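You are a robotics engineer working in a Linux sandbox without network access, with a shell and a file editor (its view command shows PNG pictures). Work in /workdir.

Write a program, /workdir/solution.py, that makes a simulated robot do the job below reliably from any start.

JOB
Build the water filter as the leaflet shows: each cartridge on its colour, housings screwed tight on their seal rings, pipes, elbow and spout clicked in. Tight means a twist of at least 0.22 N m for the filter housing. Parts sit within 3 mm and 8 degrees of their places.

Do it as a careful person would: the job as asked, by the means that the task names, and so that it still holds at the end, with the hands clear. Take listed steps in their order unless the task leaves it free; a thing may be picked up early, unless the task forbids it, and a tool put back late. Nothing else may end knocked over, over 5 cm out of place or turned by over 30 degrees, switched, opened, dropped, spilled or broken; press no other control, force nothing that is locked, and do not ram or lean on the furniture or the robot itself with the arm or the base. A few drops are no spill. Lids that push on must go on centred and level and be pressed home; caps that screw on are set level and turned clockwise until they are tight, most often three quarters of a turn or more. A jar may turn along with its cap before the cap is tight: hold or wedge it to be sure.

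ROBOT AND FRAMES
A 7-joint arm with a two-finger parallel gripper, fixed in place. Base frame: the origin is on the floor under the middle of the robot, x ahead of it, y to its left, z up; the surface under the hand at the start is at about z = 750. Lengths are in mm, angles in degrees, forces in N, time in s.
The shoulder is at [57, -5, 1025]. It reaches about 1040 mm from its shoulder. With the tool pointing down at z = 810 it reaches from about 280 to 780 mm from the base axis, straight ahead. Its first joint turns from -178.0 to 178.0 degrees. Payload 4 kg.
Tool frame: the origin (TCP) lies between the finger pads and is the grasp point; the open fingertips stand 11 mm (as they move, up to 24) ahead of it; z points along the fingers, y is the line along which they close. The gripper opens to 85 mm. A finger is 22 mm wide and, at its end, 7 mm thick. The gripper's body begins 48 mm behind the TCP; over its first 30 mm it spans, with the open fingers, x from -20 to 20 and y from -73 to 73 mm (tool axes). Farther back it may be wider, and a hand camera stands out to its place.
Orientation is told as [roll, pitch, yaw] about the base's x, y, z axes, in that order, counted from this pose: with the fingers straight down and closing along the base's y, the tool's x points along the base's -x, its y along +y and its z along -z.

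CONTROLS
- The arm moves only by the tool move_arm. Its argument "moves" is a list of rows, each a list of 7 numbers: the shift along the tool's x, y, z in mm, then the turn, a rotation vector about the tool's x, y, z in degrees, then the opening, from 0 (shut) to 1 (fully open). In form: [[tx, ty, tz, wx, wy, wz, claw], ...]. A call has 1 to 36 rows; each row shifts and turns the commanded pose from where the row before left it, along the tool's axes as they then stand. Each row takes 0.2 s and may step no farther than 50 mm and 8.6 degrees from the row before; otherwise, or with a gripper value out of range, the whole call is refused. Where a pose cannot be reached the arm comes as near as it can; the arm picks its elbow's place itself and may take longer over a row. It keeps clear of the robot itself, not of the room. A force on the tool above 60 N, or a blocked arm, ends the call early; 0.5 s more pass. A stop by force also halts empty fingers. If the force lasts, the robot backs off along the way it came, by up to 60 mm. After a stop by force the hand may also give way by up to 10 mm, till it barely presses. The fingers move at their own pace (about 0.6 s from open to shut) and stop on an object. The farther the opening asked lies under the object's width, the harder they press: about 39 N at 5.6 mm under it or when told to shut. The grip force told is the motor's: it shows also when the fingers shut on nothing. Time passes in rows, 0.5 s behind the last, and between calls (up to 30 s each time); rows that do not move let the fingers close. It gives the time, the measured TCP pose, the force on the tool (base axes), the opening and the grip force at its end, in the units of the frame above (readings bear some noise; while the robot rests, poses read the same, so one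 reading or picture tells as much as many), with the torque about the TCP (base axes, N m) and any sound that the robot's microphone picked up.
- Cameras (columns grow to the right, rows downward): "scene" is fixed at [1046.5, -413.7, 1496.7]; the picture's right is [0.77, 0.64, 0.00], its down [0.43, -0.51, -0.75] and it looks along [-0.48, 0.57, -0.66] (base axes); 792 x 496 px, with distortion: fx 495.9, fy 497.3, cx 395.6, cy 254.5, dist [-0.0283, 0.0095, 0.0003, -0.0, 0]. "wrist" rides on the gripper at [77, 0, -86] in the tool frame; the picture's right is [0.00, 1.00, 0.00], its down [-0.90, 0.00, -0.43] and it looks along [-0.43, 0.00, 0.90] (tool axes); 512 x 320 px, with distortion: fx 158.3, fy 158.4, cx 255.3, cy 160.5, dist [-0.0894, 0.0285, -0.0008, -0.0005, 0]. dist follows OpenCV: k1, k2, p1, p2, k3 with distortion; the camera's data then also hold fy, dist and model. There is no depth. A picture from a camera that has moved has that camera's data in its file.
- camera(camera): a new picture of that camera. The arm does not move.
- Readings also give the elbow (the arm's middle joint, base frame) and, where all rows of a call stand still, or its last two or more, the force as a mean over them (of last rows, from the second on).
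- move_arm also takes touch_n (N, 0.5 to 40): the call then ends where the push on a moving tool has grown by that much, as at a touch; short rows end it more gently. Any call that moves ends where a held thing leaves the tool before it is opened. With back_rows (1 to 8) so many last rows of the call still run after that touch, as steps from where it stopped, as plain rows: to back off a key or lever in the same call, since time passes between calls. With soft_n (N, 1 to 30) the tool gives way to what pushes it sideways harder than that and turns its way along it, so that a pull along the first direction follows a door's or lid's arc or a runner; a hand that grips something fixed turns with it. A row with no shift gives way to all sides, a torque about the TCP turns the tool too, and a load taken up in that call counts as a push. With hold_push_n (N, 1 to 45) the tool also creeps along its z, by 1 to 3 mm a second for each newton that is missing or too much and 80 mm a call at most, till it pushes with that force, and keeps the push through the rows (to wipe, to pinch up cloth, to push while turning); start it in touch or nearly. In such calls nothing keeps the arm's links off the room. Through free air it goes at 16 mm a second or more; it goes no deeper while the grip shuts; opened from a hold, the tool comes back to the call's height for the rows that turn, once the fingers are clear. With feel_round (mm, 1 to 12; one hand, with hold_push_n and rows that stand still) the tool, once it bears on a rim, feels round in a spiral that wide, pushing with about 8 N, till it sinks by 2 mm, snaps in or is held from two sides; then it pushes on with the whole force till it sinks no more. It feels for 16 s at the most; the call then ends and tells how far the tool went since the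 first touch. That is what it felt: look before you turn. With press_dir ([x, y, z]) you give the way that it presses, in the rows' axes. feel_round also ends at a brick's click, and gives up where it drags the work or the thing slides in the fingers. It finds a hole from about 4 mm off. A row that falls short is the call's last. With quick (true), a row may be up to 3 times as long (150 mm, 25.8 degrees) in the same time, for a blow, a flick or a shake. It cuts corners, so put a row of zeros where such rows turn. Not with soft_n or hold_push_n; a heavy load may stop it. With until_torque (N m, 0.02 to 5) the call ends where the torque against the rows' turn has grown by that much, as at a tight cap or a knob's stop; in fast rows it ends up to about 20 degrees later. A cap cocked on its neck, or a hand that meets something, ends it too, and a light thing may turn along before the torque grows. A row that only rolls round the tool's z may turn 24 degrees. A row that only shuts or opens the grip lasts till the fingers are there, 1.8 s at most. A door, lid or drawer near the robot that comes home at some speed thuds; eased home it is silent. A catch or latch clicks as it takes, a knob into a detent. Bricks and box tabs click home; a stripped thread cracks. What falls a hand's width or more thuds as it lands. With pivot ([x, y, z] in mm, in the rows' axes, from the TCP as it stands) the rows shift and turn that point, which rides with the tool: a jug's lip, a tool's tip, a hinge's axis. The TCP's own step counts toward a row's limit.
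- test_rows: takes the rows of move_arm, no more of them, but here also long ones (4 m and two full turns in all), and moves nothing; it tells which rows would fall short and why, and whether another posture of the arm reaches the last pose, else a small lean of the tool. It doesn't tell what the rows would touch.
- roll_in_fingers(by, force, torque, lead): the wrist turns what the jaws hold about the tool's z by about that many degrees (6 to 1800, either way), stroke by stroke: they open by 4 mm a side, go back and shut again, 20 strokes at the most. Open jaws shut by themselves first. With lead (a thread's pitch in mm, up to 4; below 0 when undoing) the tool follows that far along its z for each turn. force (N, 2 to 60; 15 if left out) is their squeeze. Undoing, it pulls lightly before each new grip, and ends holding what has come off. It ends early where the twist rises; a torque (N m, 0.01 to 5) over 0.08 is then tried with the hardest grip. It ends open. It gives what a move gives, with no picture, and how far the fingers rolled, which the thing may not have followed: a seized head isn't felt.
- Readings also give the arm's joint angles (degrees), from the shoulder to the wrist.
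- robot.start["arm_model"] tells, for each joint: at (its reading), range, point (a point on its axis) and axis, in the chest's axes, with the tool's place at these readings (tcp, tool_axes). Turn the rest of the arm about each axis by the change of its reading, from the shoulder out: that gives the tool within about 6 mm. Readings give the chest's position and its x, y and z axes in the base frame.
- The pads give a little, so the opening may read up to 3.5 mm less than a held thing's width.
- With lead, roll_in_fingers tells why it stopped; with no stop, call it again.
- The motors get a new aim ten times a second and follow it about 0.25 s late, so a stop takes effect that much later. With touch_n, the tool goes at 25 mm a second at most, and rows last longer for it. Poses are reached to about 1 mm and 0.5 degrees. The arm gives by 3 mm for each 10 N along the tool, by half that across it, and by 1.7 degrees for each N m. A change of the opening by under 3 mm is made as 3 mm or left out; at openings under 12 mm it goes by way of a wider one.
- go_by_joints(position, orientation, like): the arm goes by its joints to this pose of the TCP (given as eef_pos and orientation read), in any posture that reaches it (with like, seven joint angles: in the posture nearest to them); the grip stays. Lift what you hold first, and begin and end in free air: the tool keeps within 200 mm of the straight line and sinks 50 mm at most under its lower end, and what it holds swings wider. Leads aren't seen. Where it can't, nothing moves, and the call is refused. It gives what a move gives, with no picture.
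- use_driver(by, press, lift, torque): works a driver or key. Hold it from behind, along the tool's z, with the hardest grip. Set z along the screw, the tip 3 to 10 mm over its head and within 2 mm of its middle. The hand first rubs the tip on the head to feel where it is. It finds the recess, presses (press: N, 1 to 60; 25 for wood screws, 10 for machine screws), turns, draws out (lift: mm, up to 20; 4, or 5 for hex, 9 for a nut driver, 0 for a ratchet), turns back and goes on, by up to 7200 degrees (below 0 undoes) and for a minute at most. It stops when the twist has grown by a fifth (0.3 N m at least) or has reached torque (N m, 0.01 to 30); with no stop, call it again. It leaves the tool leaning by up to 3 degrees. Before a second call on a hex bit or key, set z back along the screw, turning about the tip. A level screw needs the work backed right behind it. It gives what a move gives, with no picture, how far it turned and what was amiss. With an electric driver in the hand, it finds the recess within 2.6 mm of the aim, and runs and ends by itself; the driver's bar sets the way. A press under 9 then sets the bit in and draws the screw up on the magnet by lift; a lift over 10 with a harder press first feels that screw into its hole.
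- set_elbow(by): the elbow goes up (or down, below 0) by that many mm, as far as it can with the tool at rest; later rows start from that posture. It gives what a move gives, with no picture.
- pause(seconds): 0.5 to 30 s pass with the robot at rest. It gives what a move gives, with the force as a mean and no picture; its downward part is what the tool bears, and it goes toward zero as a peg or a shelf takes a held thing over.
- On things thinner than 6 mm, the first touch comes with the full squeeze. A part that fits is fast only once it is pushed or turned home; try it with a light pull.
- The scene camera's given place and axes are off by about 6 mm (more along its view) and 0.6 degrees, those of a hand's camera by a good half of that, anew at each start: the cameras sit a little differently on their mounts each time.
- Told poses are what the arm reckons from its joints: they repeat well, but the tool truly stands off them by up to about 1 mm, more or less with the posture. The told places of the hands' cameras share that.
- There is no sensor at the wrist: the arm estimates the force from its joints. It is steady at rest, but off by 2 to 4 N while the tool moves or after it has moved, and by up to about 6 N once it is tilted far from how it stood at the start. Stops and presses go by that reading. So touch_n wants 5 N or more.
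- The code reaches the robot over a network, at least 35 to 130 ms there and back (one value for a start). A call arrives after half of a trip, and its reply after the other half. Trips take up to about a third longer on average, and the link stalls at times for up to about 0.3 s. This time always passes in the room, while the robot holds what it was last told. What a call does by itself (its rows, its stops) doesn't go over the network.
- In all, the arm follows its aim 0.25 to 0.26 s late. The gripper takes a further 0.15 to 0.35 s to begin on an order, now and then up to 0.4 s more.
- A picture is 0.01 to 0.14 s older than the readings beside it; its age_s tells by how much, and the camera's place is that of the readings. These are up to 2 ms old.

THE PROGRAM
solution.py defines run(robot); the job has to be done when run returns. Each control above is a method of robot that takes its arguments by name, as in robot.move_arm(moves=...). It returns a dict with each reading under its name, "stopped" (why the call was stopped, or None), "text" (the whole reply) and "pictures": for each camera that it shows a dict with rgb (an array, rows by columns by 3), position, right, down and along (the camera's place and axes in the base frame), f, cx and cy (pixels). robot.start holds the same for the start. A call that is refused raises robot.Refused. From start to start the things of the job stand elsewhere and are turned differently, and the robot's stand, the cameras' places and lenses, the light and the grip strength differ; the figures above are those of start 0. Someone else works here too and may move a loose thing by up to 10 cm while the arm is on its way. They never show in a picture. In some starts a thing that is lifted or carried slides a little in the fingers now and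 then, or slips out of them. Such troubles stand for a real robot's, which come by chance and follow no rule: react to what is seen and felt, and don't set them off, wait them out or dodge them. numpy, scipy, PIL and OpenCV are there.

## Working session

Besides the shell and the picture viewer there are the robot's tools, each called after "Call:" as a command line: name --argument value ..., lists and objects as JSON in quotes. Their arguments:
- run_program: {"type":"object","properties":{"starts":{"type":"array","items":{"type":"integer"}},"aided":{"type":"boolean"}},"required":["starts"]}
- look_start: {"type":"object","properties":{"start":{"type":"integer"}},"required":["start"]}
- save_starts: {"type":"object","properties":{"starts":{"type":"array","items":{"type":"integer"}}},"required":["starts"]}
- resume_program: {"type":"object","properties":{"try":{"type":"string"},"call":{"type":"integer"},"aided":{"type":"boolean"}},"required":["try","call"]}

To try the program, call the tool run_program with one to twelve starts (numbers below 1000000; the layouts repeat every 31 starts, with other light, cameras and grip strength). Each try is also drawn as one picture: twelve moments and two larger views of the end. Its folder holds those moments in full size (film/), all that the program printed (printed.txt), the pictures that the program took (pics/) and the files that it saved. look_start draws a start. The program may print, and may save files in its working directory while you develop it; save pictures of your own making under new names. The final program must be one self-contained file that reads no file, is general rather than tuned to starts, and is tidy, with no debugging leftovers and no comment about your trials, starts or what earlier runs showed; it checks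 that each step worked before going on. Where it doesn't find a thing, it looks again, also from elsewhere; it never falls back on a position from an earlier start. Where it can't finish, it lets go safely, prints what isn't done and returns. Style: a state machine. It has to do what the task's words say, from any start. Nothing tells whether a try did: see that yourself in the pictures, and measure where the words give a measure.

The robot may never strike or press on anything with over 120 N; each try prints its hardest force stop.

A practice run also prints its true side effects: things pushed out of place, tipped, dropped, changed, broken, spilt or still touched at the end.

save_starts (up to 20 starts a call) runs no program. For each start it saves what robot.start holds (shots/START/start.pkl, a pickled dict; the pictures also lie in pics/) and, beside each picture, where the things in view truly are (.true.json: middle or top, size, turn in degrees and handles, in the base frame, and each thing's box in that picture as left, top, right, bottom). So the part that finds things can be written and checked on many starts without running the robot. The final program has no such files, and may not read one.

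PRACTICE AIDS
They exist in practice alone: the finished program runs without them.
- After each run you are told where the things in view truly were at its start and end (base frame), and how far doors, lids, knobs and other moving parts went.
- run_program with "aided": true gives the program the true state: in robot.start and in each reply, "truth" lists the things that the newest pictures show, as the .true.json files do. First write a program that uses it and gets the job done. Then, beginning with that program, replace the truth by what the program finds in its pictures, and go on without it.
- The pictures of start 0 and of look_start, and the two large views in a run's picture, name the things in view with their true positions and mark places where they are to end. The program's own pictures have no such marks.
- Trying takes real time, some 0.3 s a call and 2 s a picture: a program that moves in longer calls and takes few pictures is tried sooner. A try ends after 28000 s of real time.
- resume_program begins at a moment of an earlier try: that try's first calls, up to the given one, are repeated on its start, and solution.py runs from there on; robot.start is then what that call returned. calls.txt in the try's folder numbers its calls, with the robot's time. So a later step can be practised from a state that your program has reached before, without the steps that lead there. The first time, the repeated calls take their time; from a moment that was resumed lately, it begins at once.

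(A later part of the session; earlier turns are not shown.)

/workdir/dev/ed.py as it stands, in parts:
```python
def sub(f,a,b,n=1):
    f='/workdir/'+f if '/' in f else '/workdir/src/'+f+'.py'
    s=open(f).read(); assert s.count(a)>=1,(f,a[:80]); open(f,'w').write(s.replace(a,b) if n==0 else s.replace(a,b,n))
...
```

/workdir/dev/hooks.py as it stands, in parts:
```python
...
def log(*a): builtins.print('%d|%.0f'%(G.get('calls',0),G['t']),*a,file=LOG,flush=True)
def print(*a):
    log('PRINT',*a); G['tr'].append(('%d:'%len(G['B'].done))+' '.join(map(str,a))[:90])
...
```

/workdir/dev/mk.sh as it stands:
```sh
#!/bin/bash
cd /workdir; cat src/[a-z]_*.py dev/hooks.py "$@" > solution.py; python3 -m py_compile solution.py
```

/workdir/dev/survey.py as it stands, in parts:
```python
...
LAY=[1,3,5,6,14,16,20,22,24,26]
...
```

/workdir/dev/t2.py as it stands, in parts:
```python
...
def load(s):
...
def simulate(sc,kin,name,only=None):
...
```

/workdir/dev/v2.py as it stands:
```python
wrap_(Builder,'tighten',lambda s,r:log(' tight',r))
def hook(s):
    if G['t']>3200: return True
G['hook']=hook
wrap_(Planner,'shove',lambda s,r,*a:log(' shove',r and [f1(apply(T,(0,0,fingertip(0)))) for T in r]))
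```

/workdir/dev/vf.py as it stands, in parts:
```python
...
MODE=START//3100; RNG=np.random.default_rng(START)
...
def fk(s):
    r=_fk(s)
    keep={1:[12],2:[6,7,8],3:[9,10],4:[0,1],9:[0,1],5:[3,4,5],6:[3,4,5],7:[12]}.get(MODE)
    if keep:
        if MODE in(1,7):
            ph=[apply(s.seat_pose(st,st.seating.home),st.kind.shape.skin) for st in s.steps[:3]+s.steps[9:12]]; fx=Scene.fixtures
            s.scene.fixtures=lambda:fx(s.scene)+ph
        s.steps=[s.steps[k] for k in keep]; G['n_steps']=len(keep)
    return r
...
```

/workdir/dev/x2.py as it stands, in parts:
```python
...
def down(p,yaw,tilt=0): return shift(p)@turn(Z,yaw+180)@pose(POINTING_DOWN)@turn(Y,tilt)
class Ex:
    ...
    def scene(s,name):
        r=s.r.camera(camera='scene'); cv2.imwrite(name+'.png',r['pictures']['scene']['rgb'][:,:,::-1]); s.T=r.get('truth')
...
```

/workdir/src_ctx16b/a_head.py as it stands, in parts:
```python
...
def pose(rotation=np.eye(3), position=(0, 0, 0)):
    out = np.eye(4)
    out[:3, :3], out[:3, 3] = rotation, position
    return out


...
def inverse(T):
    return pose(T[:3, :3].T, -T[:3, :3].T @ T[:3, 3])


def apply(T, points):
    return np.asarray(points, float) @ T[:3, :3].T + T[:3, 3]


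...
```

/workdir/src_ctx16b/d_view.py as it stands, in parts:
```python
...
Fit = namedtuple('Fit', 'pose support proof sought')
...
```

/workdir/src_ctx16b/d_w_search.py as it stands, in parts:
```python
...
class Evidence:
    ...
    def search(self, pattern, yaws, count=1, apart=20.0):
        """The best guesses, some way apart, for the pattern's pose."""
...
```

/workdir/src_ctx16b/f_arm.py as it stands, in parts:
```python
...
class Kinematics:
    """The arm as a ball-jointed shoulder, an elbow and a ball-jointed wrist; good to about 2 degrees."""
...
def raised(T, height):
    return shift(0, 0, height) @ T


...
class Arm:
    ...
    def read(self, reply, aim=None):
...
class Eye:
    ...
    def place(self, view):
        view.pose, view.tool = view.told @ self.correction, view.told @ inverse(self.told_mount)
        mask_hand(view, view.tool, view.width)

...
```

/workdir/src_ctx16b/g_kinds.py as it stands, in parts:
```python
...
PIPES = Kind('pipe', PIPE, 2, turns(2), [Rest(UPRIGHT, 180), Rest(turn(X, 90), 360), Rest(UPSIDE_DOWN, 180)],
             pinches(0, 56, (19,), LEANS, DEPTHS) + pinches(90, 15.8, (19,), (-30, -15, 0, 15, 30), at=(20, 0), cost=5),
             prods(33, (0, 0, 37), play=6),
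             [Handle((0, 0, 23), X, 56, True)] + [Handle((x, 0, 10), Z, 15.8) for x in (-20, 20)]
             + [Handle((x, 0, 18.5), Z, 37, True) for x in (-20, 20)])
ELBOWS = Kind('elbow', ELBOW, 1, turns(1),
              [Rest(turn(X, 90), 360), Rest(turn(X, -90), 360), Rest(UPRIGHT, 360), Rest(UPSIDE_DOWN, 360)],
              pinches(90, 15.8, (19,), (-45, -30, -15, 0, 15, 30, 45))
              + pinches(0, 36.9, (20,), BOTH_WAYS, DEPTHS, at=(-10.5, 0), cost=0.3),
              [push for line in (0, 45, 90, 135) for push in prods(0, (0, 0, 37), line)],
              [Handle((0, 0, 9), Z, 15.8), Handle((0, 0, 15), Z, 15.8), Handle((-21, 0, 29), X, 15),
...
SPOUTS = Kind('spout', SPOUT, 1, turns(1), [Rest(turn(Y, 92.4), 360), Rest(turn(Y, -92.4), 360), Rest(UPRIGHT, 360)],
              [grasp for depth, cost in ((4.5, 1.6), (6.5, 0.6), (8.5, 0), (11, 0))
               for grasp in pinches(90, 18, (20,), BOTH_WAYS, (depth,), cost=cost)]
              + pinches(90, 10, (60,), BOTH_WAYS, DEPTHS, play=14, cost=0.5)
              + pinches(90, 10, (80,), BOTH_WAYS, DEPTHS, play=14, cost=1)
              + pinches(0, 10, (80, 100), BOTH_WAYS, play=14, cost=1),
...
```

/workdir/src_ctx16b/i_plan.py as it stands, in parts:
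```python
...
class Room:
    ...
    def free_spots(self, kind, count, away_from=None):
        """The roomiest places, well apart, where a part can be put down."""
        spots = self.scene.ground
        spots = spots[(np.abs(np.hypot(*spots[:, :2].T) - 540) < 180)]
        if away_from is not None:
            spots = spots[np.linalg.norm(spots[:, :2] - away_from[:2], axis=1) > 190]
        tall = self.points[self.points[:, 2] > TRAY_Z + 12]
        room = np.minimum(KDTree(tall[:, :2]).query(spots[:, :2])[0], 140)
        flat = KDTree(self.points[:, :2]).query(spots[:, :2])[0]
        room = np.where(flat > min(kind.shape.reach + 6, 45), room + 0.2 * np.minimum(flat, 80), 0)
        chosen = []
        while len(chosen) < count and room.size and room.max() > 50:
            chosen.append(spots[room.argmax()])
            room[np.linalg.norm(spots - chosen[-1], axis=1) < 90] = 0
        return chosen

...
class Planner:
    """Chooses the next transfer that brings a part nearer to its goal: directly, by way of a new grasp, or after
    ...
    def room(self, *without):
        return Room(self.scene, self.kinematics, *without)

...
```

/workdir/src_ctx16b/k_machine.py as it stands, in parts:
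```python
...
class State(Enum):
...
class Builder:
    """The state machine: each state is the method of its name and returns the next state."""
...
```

```bash
cd /workdir; for r in runs/037_start*; do echo -n "${r#runs/037_}: g "; grep -A0 -B1 "until_torque" $r/log.txt | grep " move 1 " | grep -o " g[0-9]*" | tr -d 'g\n' | cut -c1-60; python3 - <<E
import re
L=open('$r/log.txt').read().split('\n')
o=[]
for i,l in enumerate(L):
    if ' tight ' in l:
        j=i-2; s=[]
        while ' move 3 ' in L[j]:
            s.append(float(re.search(r'Mz (\S+)',L[j]).group(1))); j-=1
        op=float(re.search(r'Mz (\S+)',L[i-1]).group(1))
        o.append('%s n%d %.2f'%(l.split()[-1][0],len(s),s[0]-op if s else 0))
print('    ',' | '.join(o), 'SLIDE'*sum('SLIDE' in l for l in L), 'parks',[l.split()[2] for l in L if ' plan ' in l and 'park' in l])
E
done
```

```text
start253: g  18 15 19 16 19 19 16 18 16 19 19 16 19 16 20
     T n4 0.57 | T n3 0.57 | T n3 0.46  parks ['pipe', 'elbow']
start254: g  8 11 9 14 11 13 10 11 11 9 14 10 10 11 10 11 12
     T n2 0.72 | T n3 0.35 | T n6 0.35  parks ['spout']
start275: g  8 11 11 11 9 8 11 9 14 12 12 5 11 9 14 12 12
     F n20 0.01 | T n3 0.42 | T n2 0.43 | T n3 0.49  parks ['elbow']
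start276: g        parks ['elbow', 'elbow', 'elbow']
start277: g  20 16 18 16 19 14 19 16 19 16 16 19 16 22 16
     T n12 0.42 | T n3 0.42 | T n2 0.56  parks ['sediment', 'elbow']
start278: g  11 7 11 9 14 9 11 11 12 11 10 11 11 12 11 12
     T n13 0.55 | T n3 0.44 | T n3 0.40  parks ['carbon']
start279: g  11 14 11 14 11 14 11 14 11 14 10 12 11 11 11 11 11 8 12 11
     T n2 0.51 | T n4 0.44 | T n2 0.40  parks ['sediment']
start280: g  10 10 13 13 13 13 13 14 14 14 13 16 10 17 14 17 13 17 10 16
     T n5 0.55 | T n2 0.44 | T n4 0.58  parks ['elbow', 'spout', 'spout', 'spout', 'spout']
start281: g  15 12 15 12 15 15 12 14 12 15 12 13 16 12 15 12
     T n18 0.42 | T n2 0.39 | T n3 0.66  parks ['elbow', 'spout']
start282: g  10 9 13 11 13 10 8 13 8 13 8 13 11 11 10 10
     T n11 0.44 | T n5 0.45 | F n7 0.03 | T n2 0.47  parks ['pipe', 'elbow']
start283: g  9 10 11 10 11 11 10 9 14 12 13 10 8 11 8 13
     T n3 0.53 | T n2 0.48 | T n13 0.41  parks ['elbow']
start284: g  16 12 17 13 17 16 10 17 11 17 18 10 17 10 17
     F n20 -0.01 | T n4 0.68 | T n2 0.43 | T n4 0.71  parks ['pipe', 'pipe', 'elbow']
```

```bash
cd /workdir; cat > dev/t42.py <<'E'
exec(open('/workdir/dev/t2.py').read().split("if __name__=='__main__':\n  for s")[0])
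import re
NEW=sys.argv[1]=='new'
if not NEW: exec(re.search(r'class Room:.*?\nclass Planner',open('/workdir/src_ctx16b/i_plan.py').read(),re.S).group(0)[:-13])
_p=Planner.plan
def plan(s,th,goal):
    tr=_p(s,th,goal)
    if np.isfinite(tr.cost) and not tr.place.seat: S.append('%s[%d %d]'%(tr.thing.kind.name[:3],*apply(inverse(s.scene.tray),tr.place.pose[:3,3])[:2]))
    return tr
Planner.plan=plan
for s in LAY[:int(sys.argv[2])]:
    S=[]
    simulate(load(s),Kinematics(pickle.load(open(f'shots/{s}/start.pkl','rb'))),'L%d'%s,[PIPES,ELBOWS,SPOUTS]); print('      ',*S)
E
cat > /tmp/e3.py <<'E'
exec(open('/workdir/dev/ed.py').read())
sub('i_plan','''"""The roomiest places, well apart, where a part can be put down."""''','''"""The roomiest places, well apart and rather not near the table's edge, where a part can be put down."""''')
sub('i_plan','''        room = np.where(flat > min(kind.shape.reach + 6, 45), room + 0.2 * np.minimum(flat, 80), 0)
''','''        room += 0.2 * np.minimum(flat, 80) + 0.25 * np.minimum(apply(inverse(self.scene.tray), spots)[:, 1], 0)
        room[flat <= min(kind.shape.reach + 6, 45)] = 0
''')
E
python3 /tmp/e3.py; timeout 500 python3 dev/t42.py new 14 > /tmp/new.txt 2>&1 & timeout 500 python3 dev/t42.py old 14 > /tmp/old.txt 2>&1; wait; paste -d'\n' <(paste - - < /tmp/old.txt | sed 's/^/o /') <(paste - - < /tmp/new.txt | sed 's/^/n /') | sed -e 's/ w[0-9]* [0-9]*>[0-9]*//g' -e 's/ t[0-9]*)/)/g' -e 's/t[0-9]*:sw\(-*[0-9]*\)([^)]*)/sw/g' -e 's/\t */ /' | cut -c1-190
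```

```text
o L1 elb-park(10.8) elb(5.0) spo-park(24.9) spo(8.5) sw sw  t67 elb[-479 -123] spo[-565 -165]
n L1 elb-park(10.8) elb(5.0) spo-park(25.0) spo(8.3) sw sw  t64 elb[-479 -123] spo[-475 55]
o L3 pip-park(8.3) pip(3.6) elb(10.4) sw spo(6.5) sw  t58 pip[-486 82]
n L3 pip-park(8.3) pip(3.5) elb(10.4) sw spo(6.5) sw  t53 pip[-406 182]
o L5 pip-park(9.0) pip(4.0) elb-park(9.6) elb(4.4) spo(10.4)  t37 pip[-486 -16] elb[-479 -24]
n L5 pip-park(9.0) pip(4.0) elb-park(9.6) elb(4.4) spo(10.4)  t36 pip[-486 -16] elb[-479 -24]
o L6 elb(9.9) sw spo-park(9.9) spo(4.5)  t42 spo[-534 -96]
n L6 elb(9.9) sw spo-park(9.9) spo(4.4)  t41 spo[-534 -56]
o L14 pip-park(8.4) pip(3.6) elb(9.2) sw spo-park(14.7) spo(7.8) sw  t50 pip[-406 -36] spo[-476 40]
n L14 pip-park(8.4) pip(3.6) elb(9.2) sw spo-park(14.4) spo(7.7) sw  t46 pip[-406 -36] spo[-533 76]
o L16 pip(6.0) elb-park(13.4) elb(7.9) sw spo-park(16.3) spo(7.7) sw  t44 elb[-518 -137] spo[-413 103]
n L16 pip(6.0) elb-park(13.5) elb(7.9) sw spo-park(16.3) spo(7.7) sw  t43 elb[-507 28] spo[-433 43]
o L20 elb-park(14.6) elb(7.7) sw spo(6.7) sw  t32 elb[-480 -25]
n L20 elb-park(14.6) elb(7.7) sw spo(6.7) sw  t33 elb[-480 14]
o L22 elb-park(13.2) elb(7.8) sw spo-park(19.2) spo(7.7) sw  t33 elb[-489 -111] spo[-534 36]
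n L22 elb-park(13.3) elb(7.8) sw spo-park(19.1) spo(7.8) sw  t35 elb[-489 -71] spo[-437 81]
o L24 elb-park(13.8) elb(7.9) sw spo-park(20.4) spo(7.7) sw  t35 elb[-484 -140] spo[-433 103]
n L24 elb-park(13.8) elb(7.9) sw spo-park(20.5) spo(7.8) sw  t35 elb[-484 -100] spo[-433 43]
o L26 min-park(4.4) pip(1.4) elb-park(10.5) elb(4.6) spo-park(14.1) spo(7.8) sw  t53 min[480 -130] elb[-520 -135] spo[-570 90]
n L26 min-park(4.4) pip(1.4) elb-park(10.6) elb(4.5) spo-park(14.1) spo(7.8) sw  t53 min[480 -70] elb[-419 -64] spo[-495 174]
```

```bash
cd /workdir; sed -i 's/7:\[12\]}.get(MODE)/7:[12],10:[12],11:[3,6,9]}.get(MODE)/; s/if MODE in(1,7):/if MODE in(1,7,10):/' dev/vf.py; cat >> dev/vf.py <<'E'
if MODE==10:
    _seat=Builder.seat
    def seat10(s):
        s.grip=inverse(s.arm.tool)@raised(s.arm.tool@s.mover.load.pose,11); s.mover.load=s.mover.load._replace(pose=s.grip); log(' FORCED belief +11')
        s.slid_grip=lambda view:Fit(None,0,0,0)
        return _seat(s)
    Builder.seat=seat10
if MODE==11:
    _screw=Builder.screw
    def screw11(s):
        if G.get('once'): return _screw(s)
        G['once']=1; s.step_done=lambda:State.LOCATE
        try: return _screw(s)
        finally: del s.step_done
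    Builder.screw=screw11
E
grep -n "MODE" dev/vf.py | cut -c1-140; dev/mk.sh dev/v2.py dev/vf.py; cp -r src src_ctx16c
```

```text
2:MODE=START//3100; RNG=np.random.default_rng(START)
6:    keep={1:[12],2:[6,7,8],3:[9,10],4:[0,1],9:[0,1],5:[3,4,5],6:[3,4,5],7:[12],10:[12],11:[3,6,9]}.get(MODE)
8:        if MODE in(1,7,10):
14:if MODE: G['hook']=lambda s:not s.steps or G['t']>(4500 if MODE==8 else 2500)
18:    if MODE in(2,3,4,6,8,9) and s.load and G['state']=='carry' and key not in G.setdefault('dropped',set()) and (MODE!=8 or RNG.random()<
19:        G['dropped'].add(key); share=RNG.choice([0.85,0.92,1.0] if MODE==9 else [0,0.3,0.6,1.0]); room=s.room(); log('DROP',share)
27:if MODE==7:
33:if MODE==10:
40:if MODE==11:
```

Call:
run_program --starts '[31005,31006,34106,34112,286,289,292,295,299,301,303,307]'

```text
start 31005: the program ran to its end; ended at 228 s after 163 calls; force stops 0; side effects: none; picture: runs/038_start31005/film.png
truly, at the start (base frame, mm): filter base middle [482.0, 334.0, 781.0], turned -45.0 degrees; seal ring middle [310.0, 297.0, 766.0], turned -45.0 degrees; sediment cartridge middle [260.0, 400.0, 805.0], turned -43.0 degrees; seal ring middle [377.0, 230.0, 766.0], turned -45.0 degrees; carbon cartridge middle [212.0, 554.0, 805.0], turned 153.0 degrees; seal ring middle [444.0, 163.0, 766.0], turned -45.0 degrees; mineral cartridge middle [169.0, 456.0, 805.0], turned -131.0 degrees; filter housing middle [712.0, 192.0, 818.0], turned 130.0 degrees; filter housing middle [587.0, 45.0, 818.0], turned 159.0 degrees; filter housing middle [509.0, 99.0, 818.0], turned 128.0 degrees; link pipe middle [362.0, 532.0, 775.0], turned -45.0 degrees; link pipe middle [186.0, 272.0, 758.0], turned 112.0 degrees; inlet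 elbow middle [304.0, 632.0, 765.0], turned -41.0 degrees; filter spout middle [740.0, 133.0, 828.0], turned -45.0 degrees
truly, at the end (base frame, mm): filter base middle [482.0, 335.0, 781.0], turned -45.0 degrees; seal ring middle [310.0, 297.0, 766.0], turned -45.0 degrees; sediment cartridge middle [260.0, 400.0, 805.0], turned -43.0 degrees; seal ring middle [377.0, 230.0, 766.0], turned -45.0 degrees; carbon cartridge middle [212.0, 554.0, 805.0], turned 153.0 degrees; seal ring middle [444.0, 163.0, 766.0], turned -45.0 degrees; mineral cartridge middle [169.0, 456.0, 805.0], turned -131.0 degrees; filter housing middle [712.0, 192.0, 818.0], turned 130.0 degrees; filter housing middle [587.0, 45.0, 818.0], turned 159.0 degrees; filter housing middle [509.0, 99.0, 818.0], turned 129.0 degrees; link pipe middle [362.0, 532.0, 775.0], turned -45.0 degrees; link pipe middle [186.0, 272.0, 758.0], turned 112.0 degrees; inlet elbow middle [304.0, 632.0, 765.0], turned -42.0 degrees; filter spout middle [531.0, 197.0, 866.0], turned -45.0 degrees; filter kit tray middle [439.0, 292.0, 770.0], turned -45.0 degrees
done 1 t=228 real=423

start 31006: the program ran to its end; ended at 450 s after 263 calls; force stops 0; side effects: none; picture: runs/038_start31006/film.png
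truly, at the start (base frame, mm): filter base middle [568.0, 299.0, 781.0], turned -45.0 degrees; seal ring middle [396.0, 262.0, 766.0], turned -45.0 degrees; sediment cartridge middle [376.0, 382.0, 805.0], turned 161.0 degrees; seal ring middle [463.0, 194.0, 766.0], turned -45.0 degrees; carbon cartridge middle [327.0, 468.0, 805.0], turned 122.0 degrees; seal ring middle [530.0, 127.0, 766.0], turned -45.0 degrees; mineral cartridge middle [236.0, 358.0, 805.0], turned -78.0 degrees; filter housing middle [778.0, 177.0, 818.0], turned -164.0 degrees; filter housing middle [703.0, 120.0, 818.0], turned -143.0 degrees; filter housing middle [694.0, -21.0, 818.0], turned 63.0 degrees; link pipe middle [402.0, 493.0, 773.0], turned -142.0 degrees; link pipe middle [276.0, 540.0, 771.0], turned 180.0 degrees; inlet elbow middle [350.0, 584.0, 766.0], turned 55.0 degrees; filter spout middle [790.0, 175.0, 767.0], turned -139.0 degrees; filter kit tray middle [525.0, 257.0, 770.0], turned -45.0 degrees
truly, at the end (base frame, mm): filter base middle [568.0, 299.0, 781.0], turned -45.0 degrees; seal ring middle [396.0, 262.0, 766.0], turned -45.0 degrees; sediment cartridge middle [376.0, 382.0, 805.0], turned 161.0 degrees; seal ring middle [463.0, 195.0, 766.0], turned -45.0 degrees; carbon cartridge middle [327.0, 468.0, 805.0], turned 122.0 degrees; seal ring middle [530.0, 127.0, 766.0], turned -45.0 degrees; mineral cartridge middle [236.0, 358.0, 805.0], turned -78.0 degrees; filter housing middle [778.0, 177.0, 818.0], turned -164.0 degrees; filter housing middle [106.0, 549.0, 813.0], turned -66.0 degrees; filter housing middle [695.0, -21.0, 818.0], turned 63.0 degrees; link pipe middle [402.0, 493.0, 773.0], turned -142.0 degrees; link pipe middle [276.0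, 540.0, 771.0], turned 180.0 degrees; inlet elbow middle [351.0, 584.0, 766.0], turned 55.0 degrees; filter spout middle [615.0, 162.0, 871.0], turned -42.0 degrees; filter kit tray middle [525.0, 257.0, 770.0], turned -45.0 degrees; filter leaflet middle [777.0, 457.0, 883.0], turned -46.0 degrees
done 1 t=450 real=584

start 34106: the program ran to its end; ended at 452 s after 316 calls; force stops 0; side effects: none; picture: runs/038_start34106/film.png
truly, at the start (base frame, mm): filter base middle [568.0, 299.0, 781.0], turned -45.0 degrees; seal ring middle [396.0, 262.0, 766.0], turned -45.0 degrees; sediment cartridge middle [376.0, 382.0, 805.0], turned 161.0 degrees; seal ring middle [463.0, 194.0, 766.0], turned -45.0 degrees; carbon cartridge middle [327.0, 468.0, 805.0], turned 122.0 degrees; seal ring middle [530.0, 127.0, 766.0], turned -45.0 degrees; mineral cartridge middle [236.0, 358.0, 805.0], turned -78.0 degrees; filter housing middle [778.0, 177.0, 818.0], turned -164.0 degrees; filter housing middle [703.0, 120.0, 818.0], turned -143.0 degrees; filter housing middle [694.0, -21.0, 818.0], turned 63.0 degrees; link pipe middle [402.0, 493.0, 773.0], turned -142.0 degrees; link pipe middle [276.0, 540.0, 771.0], turned 180.0 degrees; inlet elbow middle [350.0, 584.0, 766.0], turned 55.0 degrees; filter spout middle [790.0, 175.0, 767.0], turned -139.0 degrees
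truly, at the end (base frame, mm): filter base middle [566.0, 302.0, 781.0], turned -45.0 degrees; seal ring middle [396.0, 261.0, 766.0], turned -45.0 degrees; sediment cartridge middle [521.0, 377.0, 841.0], turned 152.0 degrees; seal ring middle [463.0, 194.0, 766.0], turned -45.0 degrees; carbon cartridge middle [327.0, 468.0, 805.0], turned 122.0 degrees; seal ring middle [521.0, 377.0, 793.0], turned -69.0 degrees; mineral cartridge middle [236.0, 358.0, 805.0], turned -78.0 degrees; filter housing middle [778.0, 177.0, 818.0], turned -164.0 degrees; filter housing middle [703.0, 120.0, 818.0], turned -143.0 degrees; filter housing middle [522.0, 378.0, 859.0], turned 98.0 degrees; link pipe middle [402.0, 493.0, 773.0], turned -142.0 degrees; link pipe middle [276.0, 540.0, 771.0], turned 179.0 degrees; inlet elbow middle [350.0, 584.0, 766.0], turned 55.0 degrees; filter spout middle [790.0, 175.0, 767.0], turned -139.0 degrees; filter kit tray middle [525.0, 257.0, 770.0], turned -45.0 degrees; filter leaflet middle [777.0, 457.0, 883.0], turned -46.0 degrees
done 3 t=451 real=606 2:PICK: the housing holds fast

start 34112: the program ran to its end; ended at 511 s after 356 calls; force stops 0; side effects: none; picture: runs/038_start34112/film.png
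truly, at the start (base frame, mm): filter base middle [540.0, 324.0, 781.0], turned -45.0 degrees; seal ring middle [369.0, 286.0, 766.0], turned -45.0 degrees; sediment cartridge middle [326.0, 390.0, 805.0], turned 161.0 degrees; seal ring middle [436.0, 219.0, 766.0], turned -45.0 degrees; carbon cartridge middle [303.0, 502.0, 805.0], turned -174.0 degrees; seal ring middle [503.0, 152.0, 766.0], turned -45.0 degrees; mineral cartridge middle [169.0, 417.0, 805.0], turned -158.0 degrees; filter housing middle [704.0, 193.0, 818.0], turned 28.0 degrees; filter housing middle [716.0, 32.0, 818.0], turned 20.0 degrees; filter housing middle [536.0, 68.0, 818.0], turned 119.0 degrees; link pipe middle [368.0, 537.0, 774.0], turned 138.0 degrees; link pipe middle [374.0, 631.0, 771.0], turned 69.0 degrees; inlet elbow middle [236.0, 334.0, 765.0], turned 125.0 degrees; filter spout middle [847.0, 142.0, 764.0], turned -45.0 degrees; filter kit tray middle [498.0, 282.0, 770.0], turned -45.0 degrees
truly, at the end (base frame, mm): filter base middle [540.0, 325.0, 781.0], turned -45.0 degrees; seal ring middle [369.0, 286.0, 766.0], turned -45.0 degrees; sediment cartridge middle [495.0, 400.0, 841.0], turned 158.0 degrees; seal ring middle [436.0, 219.0, 766.0], turned -45.0 degrees; carbon cartridge middle [303.0, 502.0, 805.0], turned -174.0 degrees; seal ring middle [496.0, 402.0, 793.0], turned -67.0 degrees; mineral cartridge middle [169.0, 418.0, 805.0], turned -158.0 degrees; filter housing middle [704.0, 193.0, 818.0], turned 28.0 degrees; filter housing middle [716.0, 32.0, 818.0], turned 20.0 degrees; filter housing middle [496.0, 401.0, 859.0], turned 153.0 degrees; link pipe middle [368.0, 537.0, 774.0], turned 138.0 degrees; link pipe middle [374.0, 631.0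, 771.0], turned 69.0 degrees; inlet elbow middle [236.0, 334.0, 765.0], turned 125.0 degrees; filter spout middle [847.0, 142.0, 764.0], turned -45.0 degrees; filter kit tray middle [498.0, 282.0, 770.0], turned -45.0 degrees; filter leaflet middle [717.0, 471.0, 883.0], turned -46.0 degrees
done 3 t=510 real=649 2:PICK: the housing holds fast

start 286: the program ran to its end; ended at 1440 s after 943 calls; force stops 0; side effects: none; picture: runs/038_start286/film.png
truly, at the start (base frame, mm): filter base middle [568.0, 370.0, 781.0], turned -45.0 degrees; seal ring middle [396.0, 332.0, 766.0], turned -45.0 degrees; sediment cartridge middle [348.0, 453.0, 805.0], turned -81.0 degrees; seal ring middle [463.0, 265.0, 766.0], turned -45.0 degrees; carbon cartridge middle [288.0, 525.0, 805.0], turned -126.0 degrees; seal ring middle [530.0, 198.0, 766.0], turned -45.0 degrees; mineral cartridge middle [200.0, 466.0, 805.0], turned 147.0 degrees; filter housing middle [788.0, 233.0, 818.0], turned -157.0 degrees; filter housing middle [717.0, 150.0, 818.0], turned 154.0 degrees; filter housing middle [599.0, 131.0, 818.0], turned -68.0 degrees; link pipe middle [477.0, 570.0, 773.0], turned 131.0 degrees; link pipe middle [388.0, 234.0, 771.0], turned -9.0 degrees; inlet elbow middle [260.0, 561.0, 767.0], turned -68.0 degrees; filter spout middle [682.0, 31.0, 767.0], turned -135.0 degrees; filter kit tray middle [525.0, 327.0, 770.0], turned -45.0 degrees
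truly, at the end (base frame, mm): filter base middle [567.0, 370.0, 781.0], turned -45.0 degrees; seal ring middle [644.0, 326.0, 793.0], turned -50.0 degrees; sediment cartridge middle [523.0, 447.0, 841.0], turned -100.0 degrees; seal ring middle [523.0, 447.0, 793.0], turned -34.0 degrees; carbon cartridge middle [583.0, 387.0, 841.0], turned -158.0 degrees; seal ring middle [582.0, 387.0, 793.0], turned -61.0 degrees; mineral cartridge middle [643.0, 327.0, 841.0], turned 98.0 degrees; filter housing middle [643.0, 326.0, 859.0], turned -149.0 degrees; filter housing middle [523.0, 446.0, 859.0], turned -178.0 degrees; filter housing middle [583.0, 386.0, 859.0], turned -64.0 degrees; link pipe middle [567.0, 311.0, 812.0], turned 135.0 degrees; link pipe middle [507.0, 371.0, 811.0], turned -45.0 degrees; inlet elbow middle [437.0, 442.0, 812.0], turned -46.0 degrees; filter spout middle [614.0, 231.0, 865.0], turned -45.0 degrees; filter kit tray middle [525.0, 328.0, 770.0], turned -45.0 degrees; filter leaflet middle [667.0, 604.0, 883.0], turned -45.0 degrees
done 13 t=1440 real=1922 13:The water filter is built.

start 289: the program ran to its end; ended at 1572 s after 1066 calls; force stops 0; side effects: none; picture: runs/038_start289/film.png
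truly, at the start (base frame, mm): filter base middle [568.0, 228.0, 781.0], turned -45.0 degrees; seal ring middle [396.0, 191.0, 766.0], turned -45.0 degrees; sediment cartridge middle [346.0, 286.0, 805.0], turned 59.0 degrees; seal ring middle [463.0, 124.0, 766.0], turned -45.0 degrees; carbon cartridge middle [251.0, 390.0, 805.0], turned -156.0 degrees; seal ring middle [530.0, 57.0, 766.0], turned -45.0 degrees; mineral cartridge middle [187.0, 334.0, 805.0], turned -92.0 degrees; filter housing middle [742.0, 117.0, 818.0], turned -143.0 degrees; filter housing middle [732.0, -18.0, 818.0], turned 57.0 degrees; filter housing middle [576.0, -16.0, 818.0], turned 62.0 degrees; link pipe middle [399.0, 433.0, 773.0], turned -82.0 degrees; link pipe middle [385.0, 525.0, 773.0], turned -51.0 degrees; inlet elbow middle [303.0, 238.0, 763.0], turned 74.0 degrees; filter spout middle [849.0, 104.0, 765.0], turned -152.0 degrees; filter kit tray middle [525.0, 186.0, 770.0], turned -45.0 degrees
truly, at the end (base frame, mm): filter base middle [567.0, 230.0, 781.0], turned -45.0 degrees; seal ring middle [523.0, 305.0, 793.0], turned -60.0 degrees; sediment cartridge middle [522.0, 305.0, 841.0], turned 36.0 degrees; seal ring middle [642.0, 185.0, 793.0], turned 68.0 degrees; carbon cartridge middle [582.0, 246.0, 841.0], turned 173.0 degrees; seal ring middle [583.0, 245.0, 793.0], turned -54.0 degrees; mineral cartridge middle [643.0, 186.0, 841.0], turned -141.0 degrees; filter housing middle [643.0, 185.0, 859.0], turned -139.0 degrees; filter housing middle [523.0, 305.0, 859.0], turned 82.0 degrees; filter housing middle [583.0, 245.0, 859.0], turned 98.0 degrees; link pipe middle [568.0, 170.0, 812.0], turned -45.0 degrees; link pipe middle [508.0, 230.0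, 811.0], turned -45.0 degrees; inlet elbow middle [437.0, 301.0, 811.0], turned -47.0 degrees; filter spout middle [615.0, 90.0, 865.0], turned -44.0 degrees; filter kit tray middle [525.0, 186.0, 770.0], turned -45.0 degrees; filter leaflet middle [701.0, 426.0, 883.0], turned -47.0 degrees
done 13 t=1571 real=2158 4:CARRY: the seal ring slipped out of the fingers | 4:CARRY: the seal ring slipped out of the fingers | 9:CARRY: the housing slipped out of the fingers | 13:The water filter is built.

start 292: the program ran to its end; ended at 1324 s after 915 calls; force stops 0; side effects: none; picture: runs/038_start292/film.png
truly, at the start (base frame, mm): filter base middle [497.0, 370.0, 781.0], turned -45.0 degrees; seal ring middle [325.0, 332.0, 766.0], turned -45.0 degrees; sediment cartridge middle [217.0, 404.0, 805.0], turned -168.0 degrees; seal ring middle [392.0, 265.0, 766.0], turned -45.0 degrees; carbon cartridge middle [274.0, 571.0, 805.0], turned -39.0 degrees; seal ring middle [460.0, 198.0, 766.0], turned -45.0 degrees; mineral cartridge middle [172.0, 476.0, 805.0], turned -45.0 degrees; filter housing middle [672.0, 187.0, 818.0], turned 115.0 degrees; filter housing middle [593.0, 17.0, 818.0], turned -51.0 degrees; filter housing middle [559.0, 146.0, 818.0], turned 62.0 degrees; link pipe middle [412.0, 654.0, 768.0], turned -5.0 degrees; link pipe middle [286.0, 472.0, 773.0], turned -62.0 degrees; inlet elbow middle [272.0, 655.0, 767.0], turned 21.0 degrees; filter spout middle [538.0, 45.0, 761.0], turned -11.0 degrees; filter kit tray middle [455.0, 327.0, 770.0], turned -45.0 degrees
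truly, at the end (base frame, mm): filter base middle [497.0, 371.0, 781.0], turned -45.0 degrees; seal ring middle [452.0, 446.0, 793.0], turned -46.0 degrees; sediment cartridge middle [452.0, 446.0, 841.0], turned 172.0 degrees; seal ring middle [512.0, 386.0, 793.0], turned -49.0 degrees; carbon cartridge middle [512.0, 387.0, 841.0], turned -52.0 degrees; seal ring middle [572.0, 326.0, 793.0], turned -48.0 degrees; mineral cartridge middle [572.0, 326.0, 841.0], turned -94.0 degrees; filter housing middle [572.0, 326.0, 859.0], turned 115.0 degrees; filter housing middle [512.0, 386.0, 859.0], turned -20.0 degrees; filter housing middle [452.0, 446.0, 859.0], turned 83.0 degrees; link pipe middle [497.0, 311.0, 811.0], turned -45.0 degrees; link pipe middle [437.0, 371.0, 811.0], turned -45.0 degrees; inlet elbow middle [366.0, 441.0, 812.0], turned -43.0 degrees; filter spout middle [544.0, 231.0, 865.0], turned -43.0 degrees; filter kit tray middle [454.0, 328.0, 770.0], turned -45.0 degrees; filter leaflet middle [713.0, 499.0, 883.0], turned -39.0 degrees
done 13 t=1323 real=1796 13:The water filter is built.

start 295: the program ran to its end; ended at 1473 s after 1006 calls; force stops 0; side effects: none; picture: runs/038_start295/film.png
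truly, at the start (base frame, mm): filter base middle [639.0, 299.0, 781.0], turned -45.0 degrees; seal ring middle [467.0, 262.0, 766.0], turned -45.0 degrees; sediment cartridge middle [445.0, 344.0, 805.0], turned 47.0 degrees; seal ring middle [534.0, 194.0, 766.0], turned -45.0 degrees; carbon cartridge middle [406.0, 485.0, 805.0], turned 131.0 degrees; seal ring middle [601.0, 127.0, 766.0], turned -45.0 degrees; mineral cartridge middle [359.0, 323.0, 805.0], turned 130.0 degrees; filter housing middle [796.0, 132.0, 818.0], turned 165.0 degrees; filter housing middle [735.0, -54.0, 818.0], turned 30.0 degrees; filter housing middle [709.0, 66.0, 818.0], turned -112.0 degrees; link pipe middle [571.0, 588.0, 768.0], turned 3.0 degrees; link pipe middle [264.0, 350.0, 771.0], turned 41.0 degrees; inlet elbow middle [364.0, 569.0, 765.0], turned 93.0 degrees; filter spout middle [899.0, 76.0, 763.0], turned -102.0 degrees; filter kit tray middle [596.0, 257.0, 770.0], turned -45.0 degrees
truly, at the end (base frame, mm): filter base middle [638.0, 300.0, 781.0], turned -45.0 degrees; seal ring middle [653.0, 316.0, 793.0], turned -73.0 degrees; sediment cartridge middle [593.0, 376.0, 841.0], turned 38.0 degrees; seal ring middle [714.0, 255.0, 793.0], turned -118.0 degrees; carbon cartridge middle [654.0, 316.0, 841.0], turned 102.0 degrees; seal ring middle [593.0, 375.0, 793.0], turned -71.0 degrees; mineral cartridge middle [714.0, 256.0, 841.0], turned 100.0 degrees; filter housing middle [714.0, 255.0, 859.0], turned 165.0 degrees; filter housing middle [654.0, 315.0, 859.0], turned 59.0 degrees; filter housing middle [593.0, 375.0, 859.0], turned -87.0 degrees; link pipe middle [638.0, 240.0, 812.0], turned -45.0 degrees; link pipe middle [578.0, 300.0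, 811.0], turned -45.0 degrees; inlet elbow middle [507.0, 370.0, 811.0], turned -44.0 degrees; filter spout middle [686.0, 161.0, 865.0], turned -43.0 degrees; filter kit tray middle [596.0, 257.0, 770.0], turned -45.0 degrees; filter leaflet middle [820.0, 450.0, 883.0], turned -45.0 degrees
done 13 t=1472 real=2016 2:CARRY: the elbow slipped out of the fingers | 13:The water filter is built.

start 299: the program ran to its end; ended at 1741 s after 1190 calls; force stops 0; side effects: none; picture: runs/038_start299/film.png
truly, at the start (base frame, mm): filter base middle [518.0, 343.0, 781.0], turned -45.0 degrees; seal ring middle [346.0, 306.0, 766.0], turned -45.0 degrees; sediment cartridge middle [214.0, 463.0, 805.0], turned 138.0 degrees; seal ring middle [413.0, 239.0, 766.0], turned -45.0 degrees; carbon cartridge middle [281.0, 394.0, 805.0], turned -56.0 degrees; seal ring middle [480.0, 172.0, 766.0], turned -45.0 degrees; mineral cartridge middle [320.0, 456.0, 805.0], turned 17.0 degrees; filter housing middle [862.0, 305.0, 813.0], turned 136.0 degrees; filter housing middle [567.0, 124.0, 818.0], turned 126.0 degrees; filter housing middle [619.0, 43.0, 818.0], turned 114.0 degrees; link pipe middle [398.0, 542.0, 775.0], turned -45.0 degrees; link pipe middle [203.0, 550.0, 771.0], turned -100.0 degrees; inlet elbow middle [300.0, 659.0, 763.0], turned -145.0 degrees; filter spout middle [702.0, 68.0, 763.0], turned -110.0 degrees; filter kit tray middle [476.0, 301.0, 770.0], turned -45.0 degrees; filter leaflet middle [657.0, 547.0, 883.0], turned -52.0 degrees
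truly, at the end (base frame, mm): filter base middle [516.0, 344.0, 781.0], turned -44.0 degrees; seal ring middle [532.0, 360.0, 793.0], turned -73.0 degrees; sediment cartridge middle [471.0, 420.0, 841.0], turned 112.0 degrees; seal ring middle [592.0, 301.0, 793.0], turned -73.0 degrees; carbon cartridge middle [532.0, 360.0, 841.0], turned -99.0 degrees; seal ring middle [472.0, 420.0, 793.0], turned -147.0 degrees; mineral cartridge middle [593.0, 300.0, 841.0], turned -13.0 degrees; filter housing middle [592.0, 300.0, 859.0], turned 140.0 degrees; filter housing middle [471.0, 419.0, 859.0], turned 151.0 degrees; filter housing middle [532.0, 360.0, 859.0], turned 129.0 degrees; link pipe middle [457.0, 344.0, 812.0], turned -44.0 degrees; link pipe middle [517.0, 284.0, 811.0], turned 136.0 degrees; inlet elbow middle [385.0, 414.0, 811.0], turned -46.0 degrees; filter spout middle [564.0, 205.0, 864.0], turned -44.0 degrees; filter kit tray middle [476.0, 301.0, 770.0], turned -45.0 degrees; filter leaflet middle [657.0, 547.0, 883.0], turned -52.0 degrees
done 13 t=1740 real=2267 3:CHECK: the seal ring is not in its seat | 7:CARRY: the carbon cartridge slipped out of the fingers | 13:The water filter is built.

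start 301: the program ran to its end; ended at 1203 s after 644 calls; force stops 0; side effects: none; picture: runs/038_start301/film.png
truly, at the start (base frame, mm): filter base middle [639.0, 370.0, 781.0], turned -45.0 degrees; seal ring middle [467.0, 332.0, 766.0], turned -45.0 degrees; sediment cartridge middle [438.0, 581.0, 805.0], turned -86.0 degrees; seal ring middle [534.0, 265.0, 766.0], turned -45.0 degrees; carbon cartridge middle [407.0, 512.0, 805.0], turned -176.0 degrees; seal ring middle [601.0, 198.0, 766.0], turned -45.0 degrees; mineral cartridge middle [267.0, 480.0, 805.0], turned 169.0 degrees; filter housing middle [839.0, 202.0, 818.0], turned -163.0 degrees; filter housing middle [700.0, 51.0, 818.0], turned -9.0 degrees; filter housing middle [747.0, 151.0, 818.0], turned -118.0 degrees; link pipe middle [547.0, 551.0, 773.0], turned 70.0 degrees; link pipe middle [456.0, 463.0, 773.0], turned 89.0 degrees; inlet elbow middle [296.0, 376.0, 758.0], turned -57.0 degrees; filter spout middle [924.0, 241.0, 767.0], turned -141.0 degrees; filter kit tray middle [596.0, 327.0, 770.0], turned -45.0 degrees
truly, at the end (base frame, mm): filter base middle [639.0, 370.0, 781.0], turned -45.0 degrees; seal ring middle [467.0, 332.0, 766.0], turned -45.0 degrees; sediment cartridge middle [438.0, 581.0, 805.0], turned -86.0 degrees; seal ring middle [534.0, 265.0, 766.0], turned -45.0 degrees; carbon cartridge middle [407.0, 512.0, 805.0], turned -176.0 degrees; seal ring middle [596.0, 451.0, 806.0], turned -37.0 degrees; mineral cartridge middle [267.0, 480.0, 805.0], turned 169.0 degrees; filter housing middle [839.0, 202.0, 818.0], turned -163.0 degrees; filter housing middle [700.0, 51.0, 818.0], turned -9.0 degrees; filter housing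 middle [747.0, 151.0, 818.0], turned -118.0 degrees; link pipe middle [639.0, 311.0, 812.0], turned 135.0 degrees; link pipe middle [579.0, 371.0, 811.0], turned 135.0 degrees; inlet elbow middle [508.0, 441.0, 812.0], turned -45.0 degrees; filter spout middle [924.0, 240.0, 762.0], turned -144.0 degrees; filter kit tray middle [596.0, 327.0, 770.0], turned -45.0 degrees; filter leaflet middle [769.0, 572.0, 883.0], turned -47.0 degrees
done 3 t=1203 real=1439 3:CHECK: the seal ring is not in its seat | 3:PLAN: the seal ring has been tried too often | 3:Not done: seal ring, seal ring, seal ring, sediment cartridge, carbon cartridge, mineral c

start 303: the program ran to its end; ended at 1688 s after 1157 calls; force stops 0; side effects: none; picture: runs/038_start303/film.png
truly, at the start (base frame, mm): filter base middle [656.0, 281.0, 781.0], turned -45.0 degrees; seal ring middle [484.0, 244.0, 766.0], turned -45.0 degrees; sediment cartridge middle [326.0, 375.0, 805.0], turned -43.0 degrees; seal ring middle [551.0, 177.0, 766.0], turned -45.0 degrees; carbon cartridge middle [387.0, 480.0, 805.0], turned -128.0 degrees; seal ring middle [618.0, 109.0, 766.0], turned -45.0 degrees; mineral cartridge middle [439.0, 393.0, 805.0], turned -160.0 degrees; filter housing middle [859.0, 160.0, 818.0], turned 118.0 degrees; filter housing middle [692.0, -20.0, 818.0], turned -157.0 degrees; filter housing middle [747.0, 63.0, 818.0], turned -142.0 degrees; link pipe middle [496.0, 460.0, 773.0], turned 120.0 degrees; link pipe middle [500.0, 580.0, 771.0], turned 9.0 degrees; inlet elbow middle [305.0, 465.0, 763.0], turned -144.0 degrees; filter spout middle [973.0, 36.0, 765.0], turned 119.0 degrees
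truly, at the end (base frame, mm): filter base middle [655.0, 280.0, 781.0], turned -46.0 degrees; seal ring middle [730.0, 236.0, 793.0], turned -142.0 degrees; sediment cartridge middle [612.0, 356.0, 841.0], turned -77.0 degrees; seal ring middle [611.0, 356.0, 793.0], turned -5.0 degrees; carbon cartridge middle [671.0, 296.0, 841.0], turned -146.0 degrees; seal ring middle [671.0, 296.0, 793.0], turned -64.0 degrees; mineral cartridge middle [731.0, 236.0, 841.0], turned -179.0 degrees; filter housing middle [730.0, 235.0, 859.0], turned 110.0 degrees; filter housing middle [611.0, 356.0, 859.0], turned -134.0 degrees; filter housing middle [671.0, 296.0, 859.0], turned -121.0 degrees; link pipe middle [595.0, 281.0, 812.0], turned 134.0 degrees; link pipe middle [655.0, 220.0, 812.0], turned -46.0 degrees; inlet elbow middle [525.0, 353.0, 812.0], turned -47.0 degrees; filter spout middle [701.0, 141.0, 865.0], turned -45.0 degrees; filter kit tray middle [613.0, 239.0, 770.0], turned -45.0 degrees; filter leaflet middle [808.0, 490.0, 883.0], turned -57.0 degrees
done 13 t=1687 real=2239 3:CHECK: the seal ring is not in its seat | 11:SCREW: a move ended early: out of reach | 13:The water filter is built.

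start 307: the program ran to its end; ended at 1478 s after 1006 calls; force stops 0; side effects: none; picture: runs/038_start307/film.png
truly, at the start (base frame, mm): filter base middle [568.0, 370.0, 781.0], turned -45.0 degrees; seal ring middle [396.0, 332.0, 766.0], turned -45.0 degrees; sediment cartridge middle [334.0, 380.0, 805.0], turned 146.0 degrees; seal ring middle [463.0, 265.0, 766.0], turned -45.0 degrees; carbon cartridge middle [342.0, 548.0, 805.0], turned 105.0 degrees; seal ring middle [530.0, 198.0, 766.0], turned -45.0 degrees; mineral cartridge middle [206.0, 486.0, 805.0], turned 125.0 degrees; filter housing middle [731.0, 204.0, 818.0], turned -48.0 degrees; filter housing middle [745.0, 76.0, 818.0], turned 163.0 degrees; filter housing middle [586.0, 97.0, 818.0], turned 98.0 degrees; link pipe middle [473.0, 618.0, 771.0], turned -128.0 degrees; link pipe middle [381.0, 696.0, 771.0], turned -118.0 degrees; inlet elbow middle [303.0, 615.0, 768.0], turned 138.0 degrees; filter spout middle [890.0, 209.0, 758.0], turned 125.0 degrees; filter kit tray middle [525.0, 327.0, 770.0], turned -45.0 degrees
truly, at the end (base frame, mm): filter base middle [567.0, 367.0, 781.0], turned -46.0 degrees; seal ring middle [523.0, 444.0, 793.0], turned -68.0 degrees; sediment cartridge middle [524.0, 442.0, 841.0], turned 137.0 degrees; seal ring middle [642.0, 321.0, 793.0], turned -53.0 degrees; carbon cartridge middle [583.0, 382.0, 841.0], turned 70.0 degrees; seal ring middle [583.0, 382.0, 793.0], turned -60.0 degrees; mineral cartridge middle [643.0, 321.0, 841.0], turned 86.0 degrees; filter housing middle [583.0, 383.0, 859.0], turned -47.0 degrees; filter housing middle [642.0, 322.0, 859.0], turned -172.0 degrees; filter housing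 middle [524.0, 443.0, 859.0], turned 126.0 degrees; link pipe middle [507.0, 368.0, 812.0], turned 134.0 degrees; link pipe middle [567.0, 308.0, 811.0], turned 134.0 degrees; inlet elbow middle [438.0, 440.0, 812.0], turned -47.0 degrees; filter spout middle [612.0, 227.0, 865.0], turned -49.0 degrees; filter kit tray middle [525.0, 327.0, 770.0], turned -45.0 degrees; filter leaflet middle [743.0, 566.0, 883.0], turned -42.0 degrees
done 13 t=1477 real=2037 13:The water filter is built.
```

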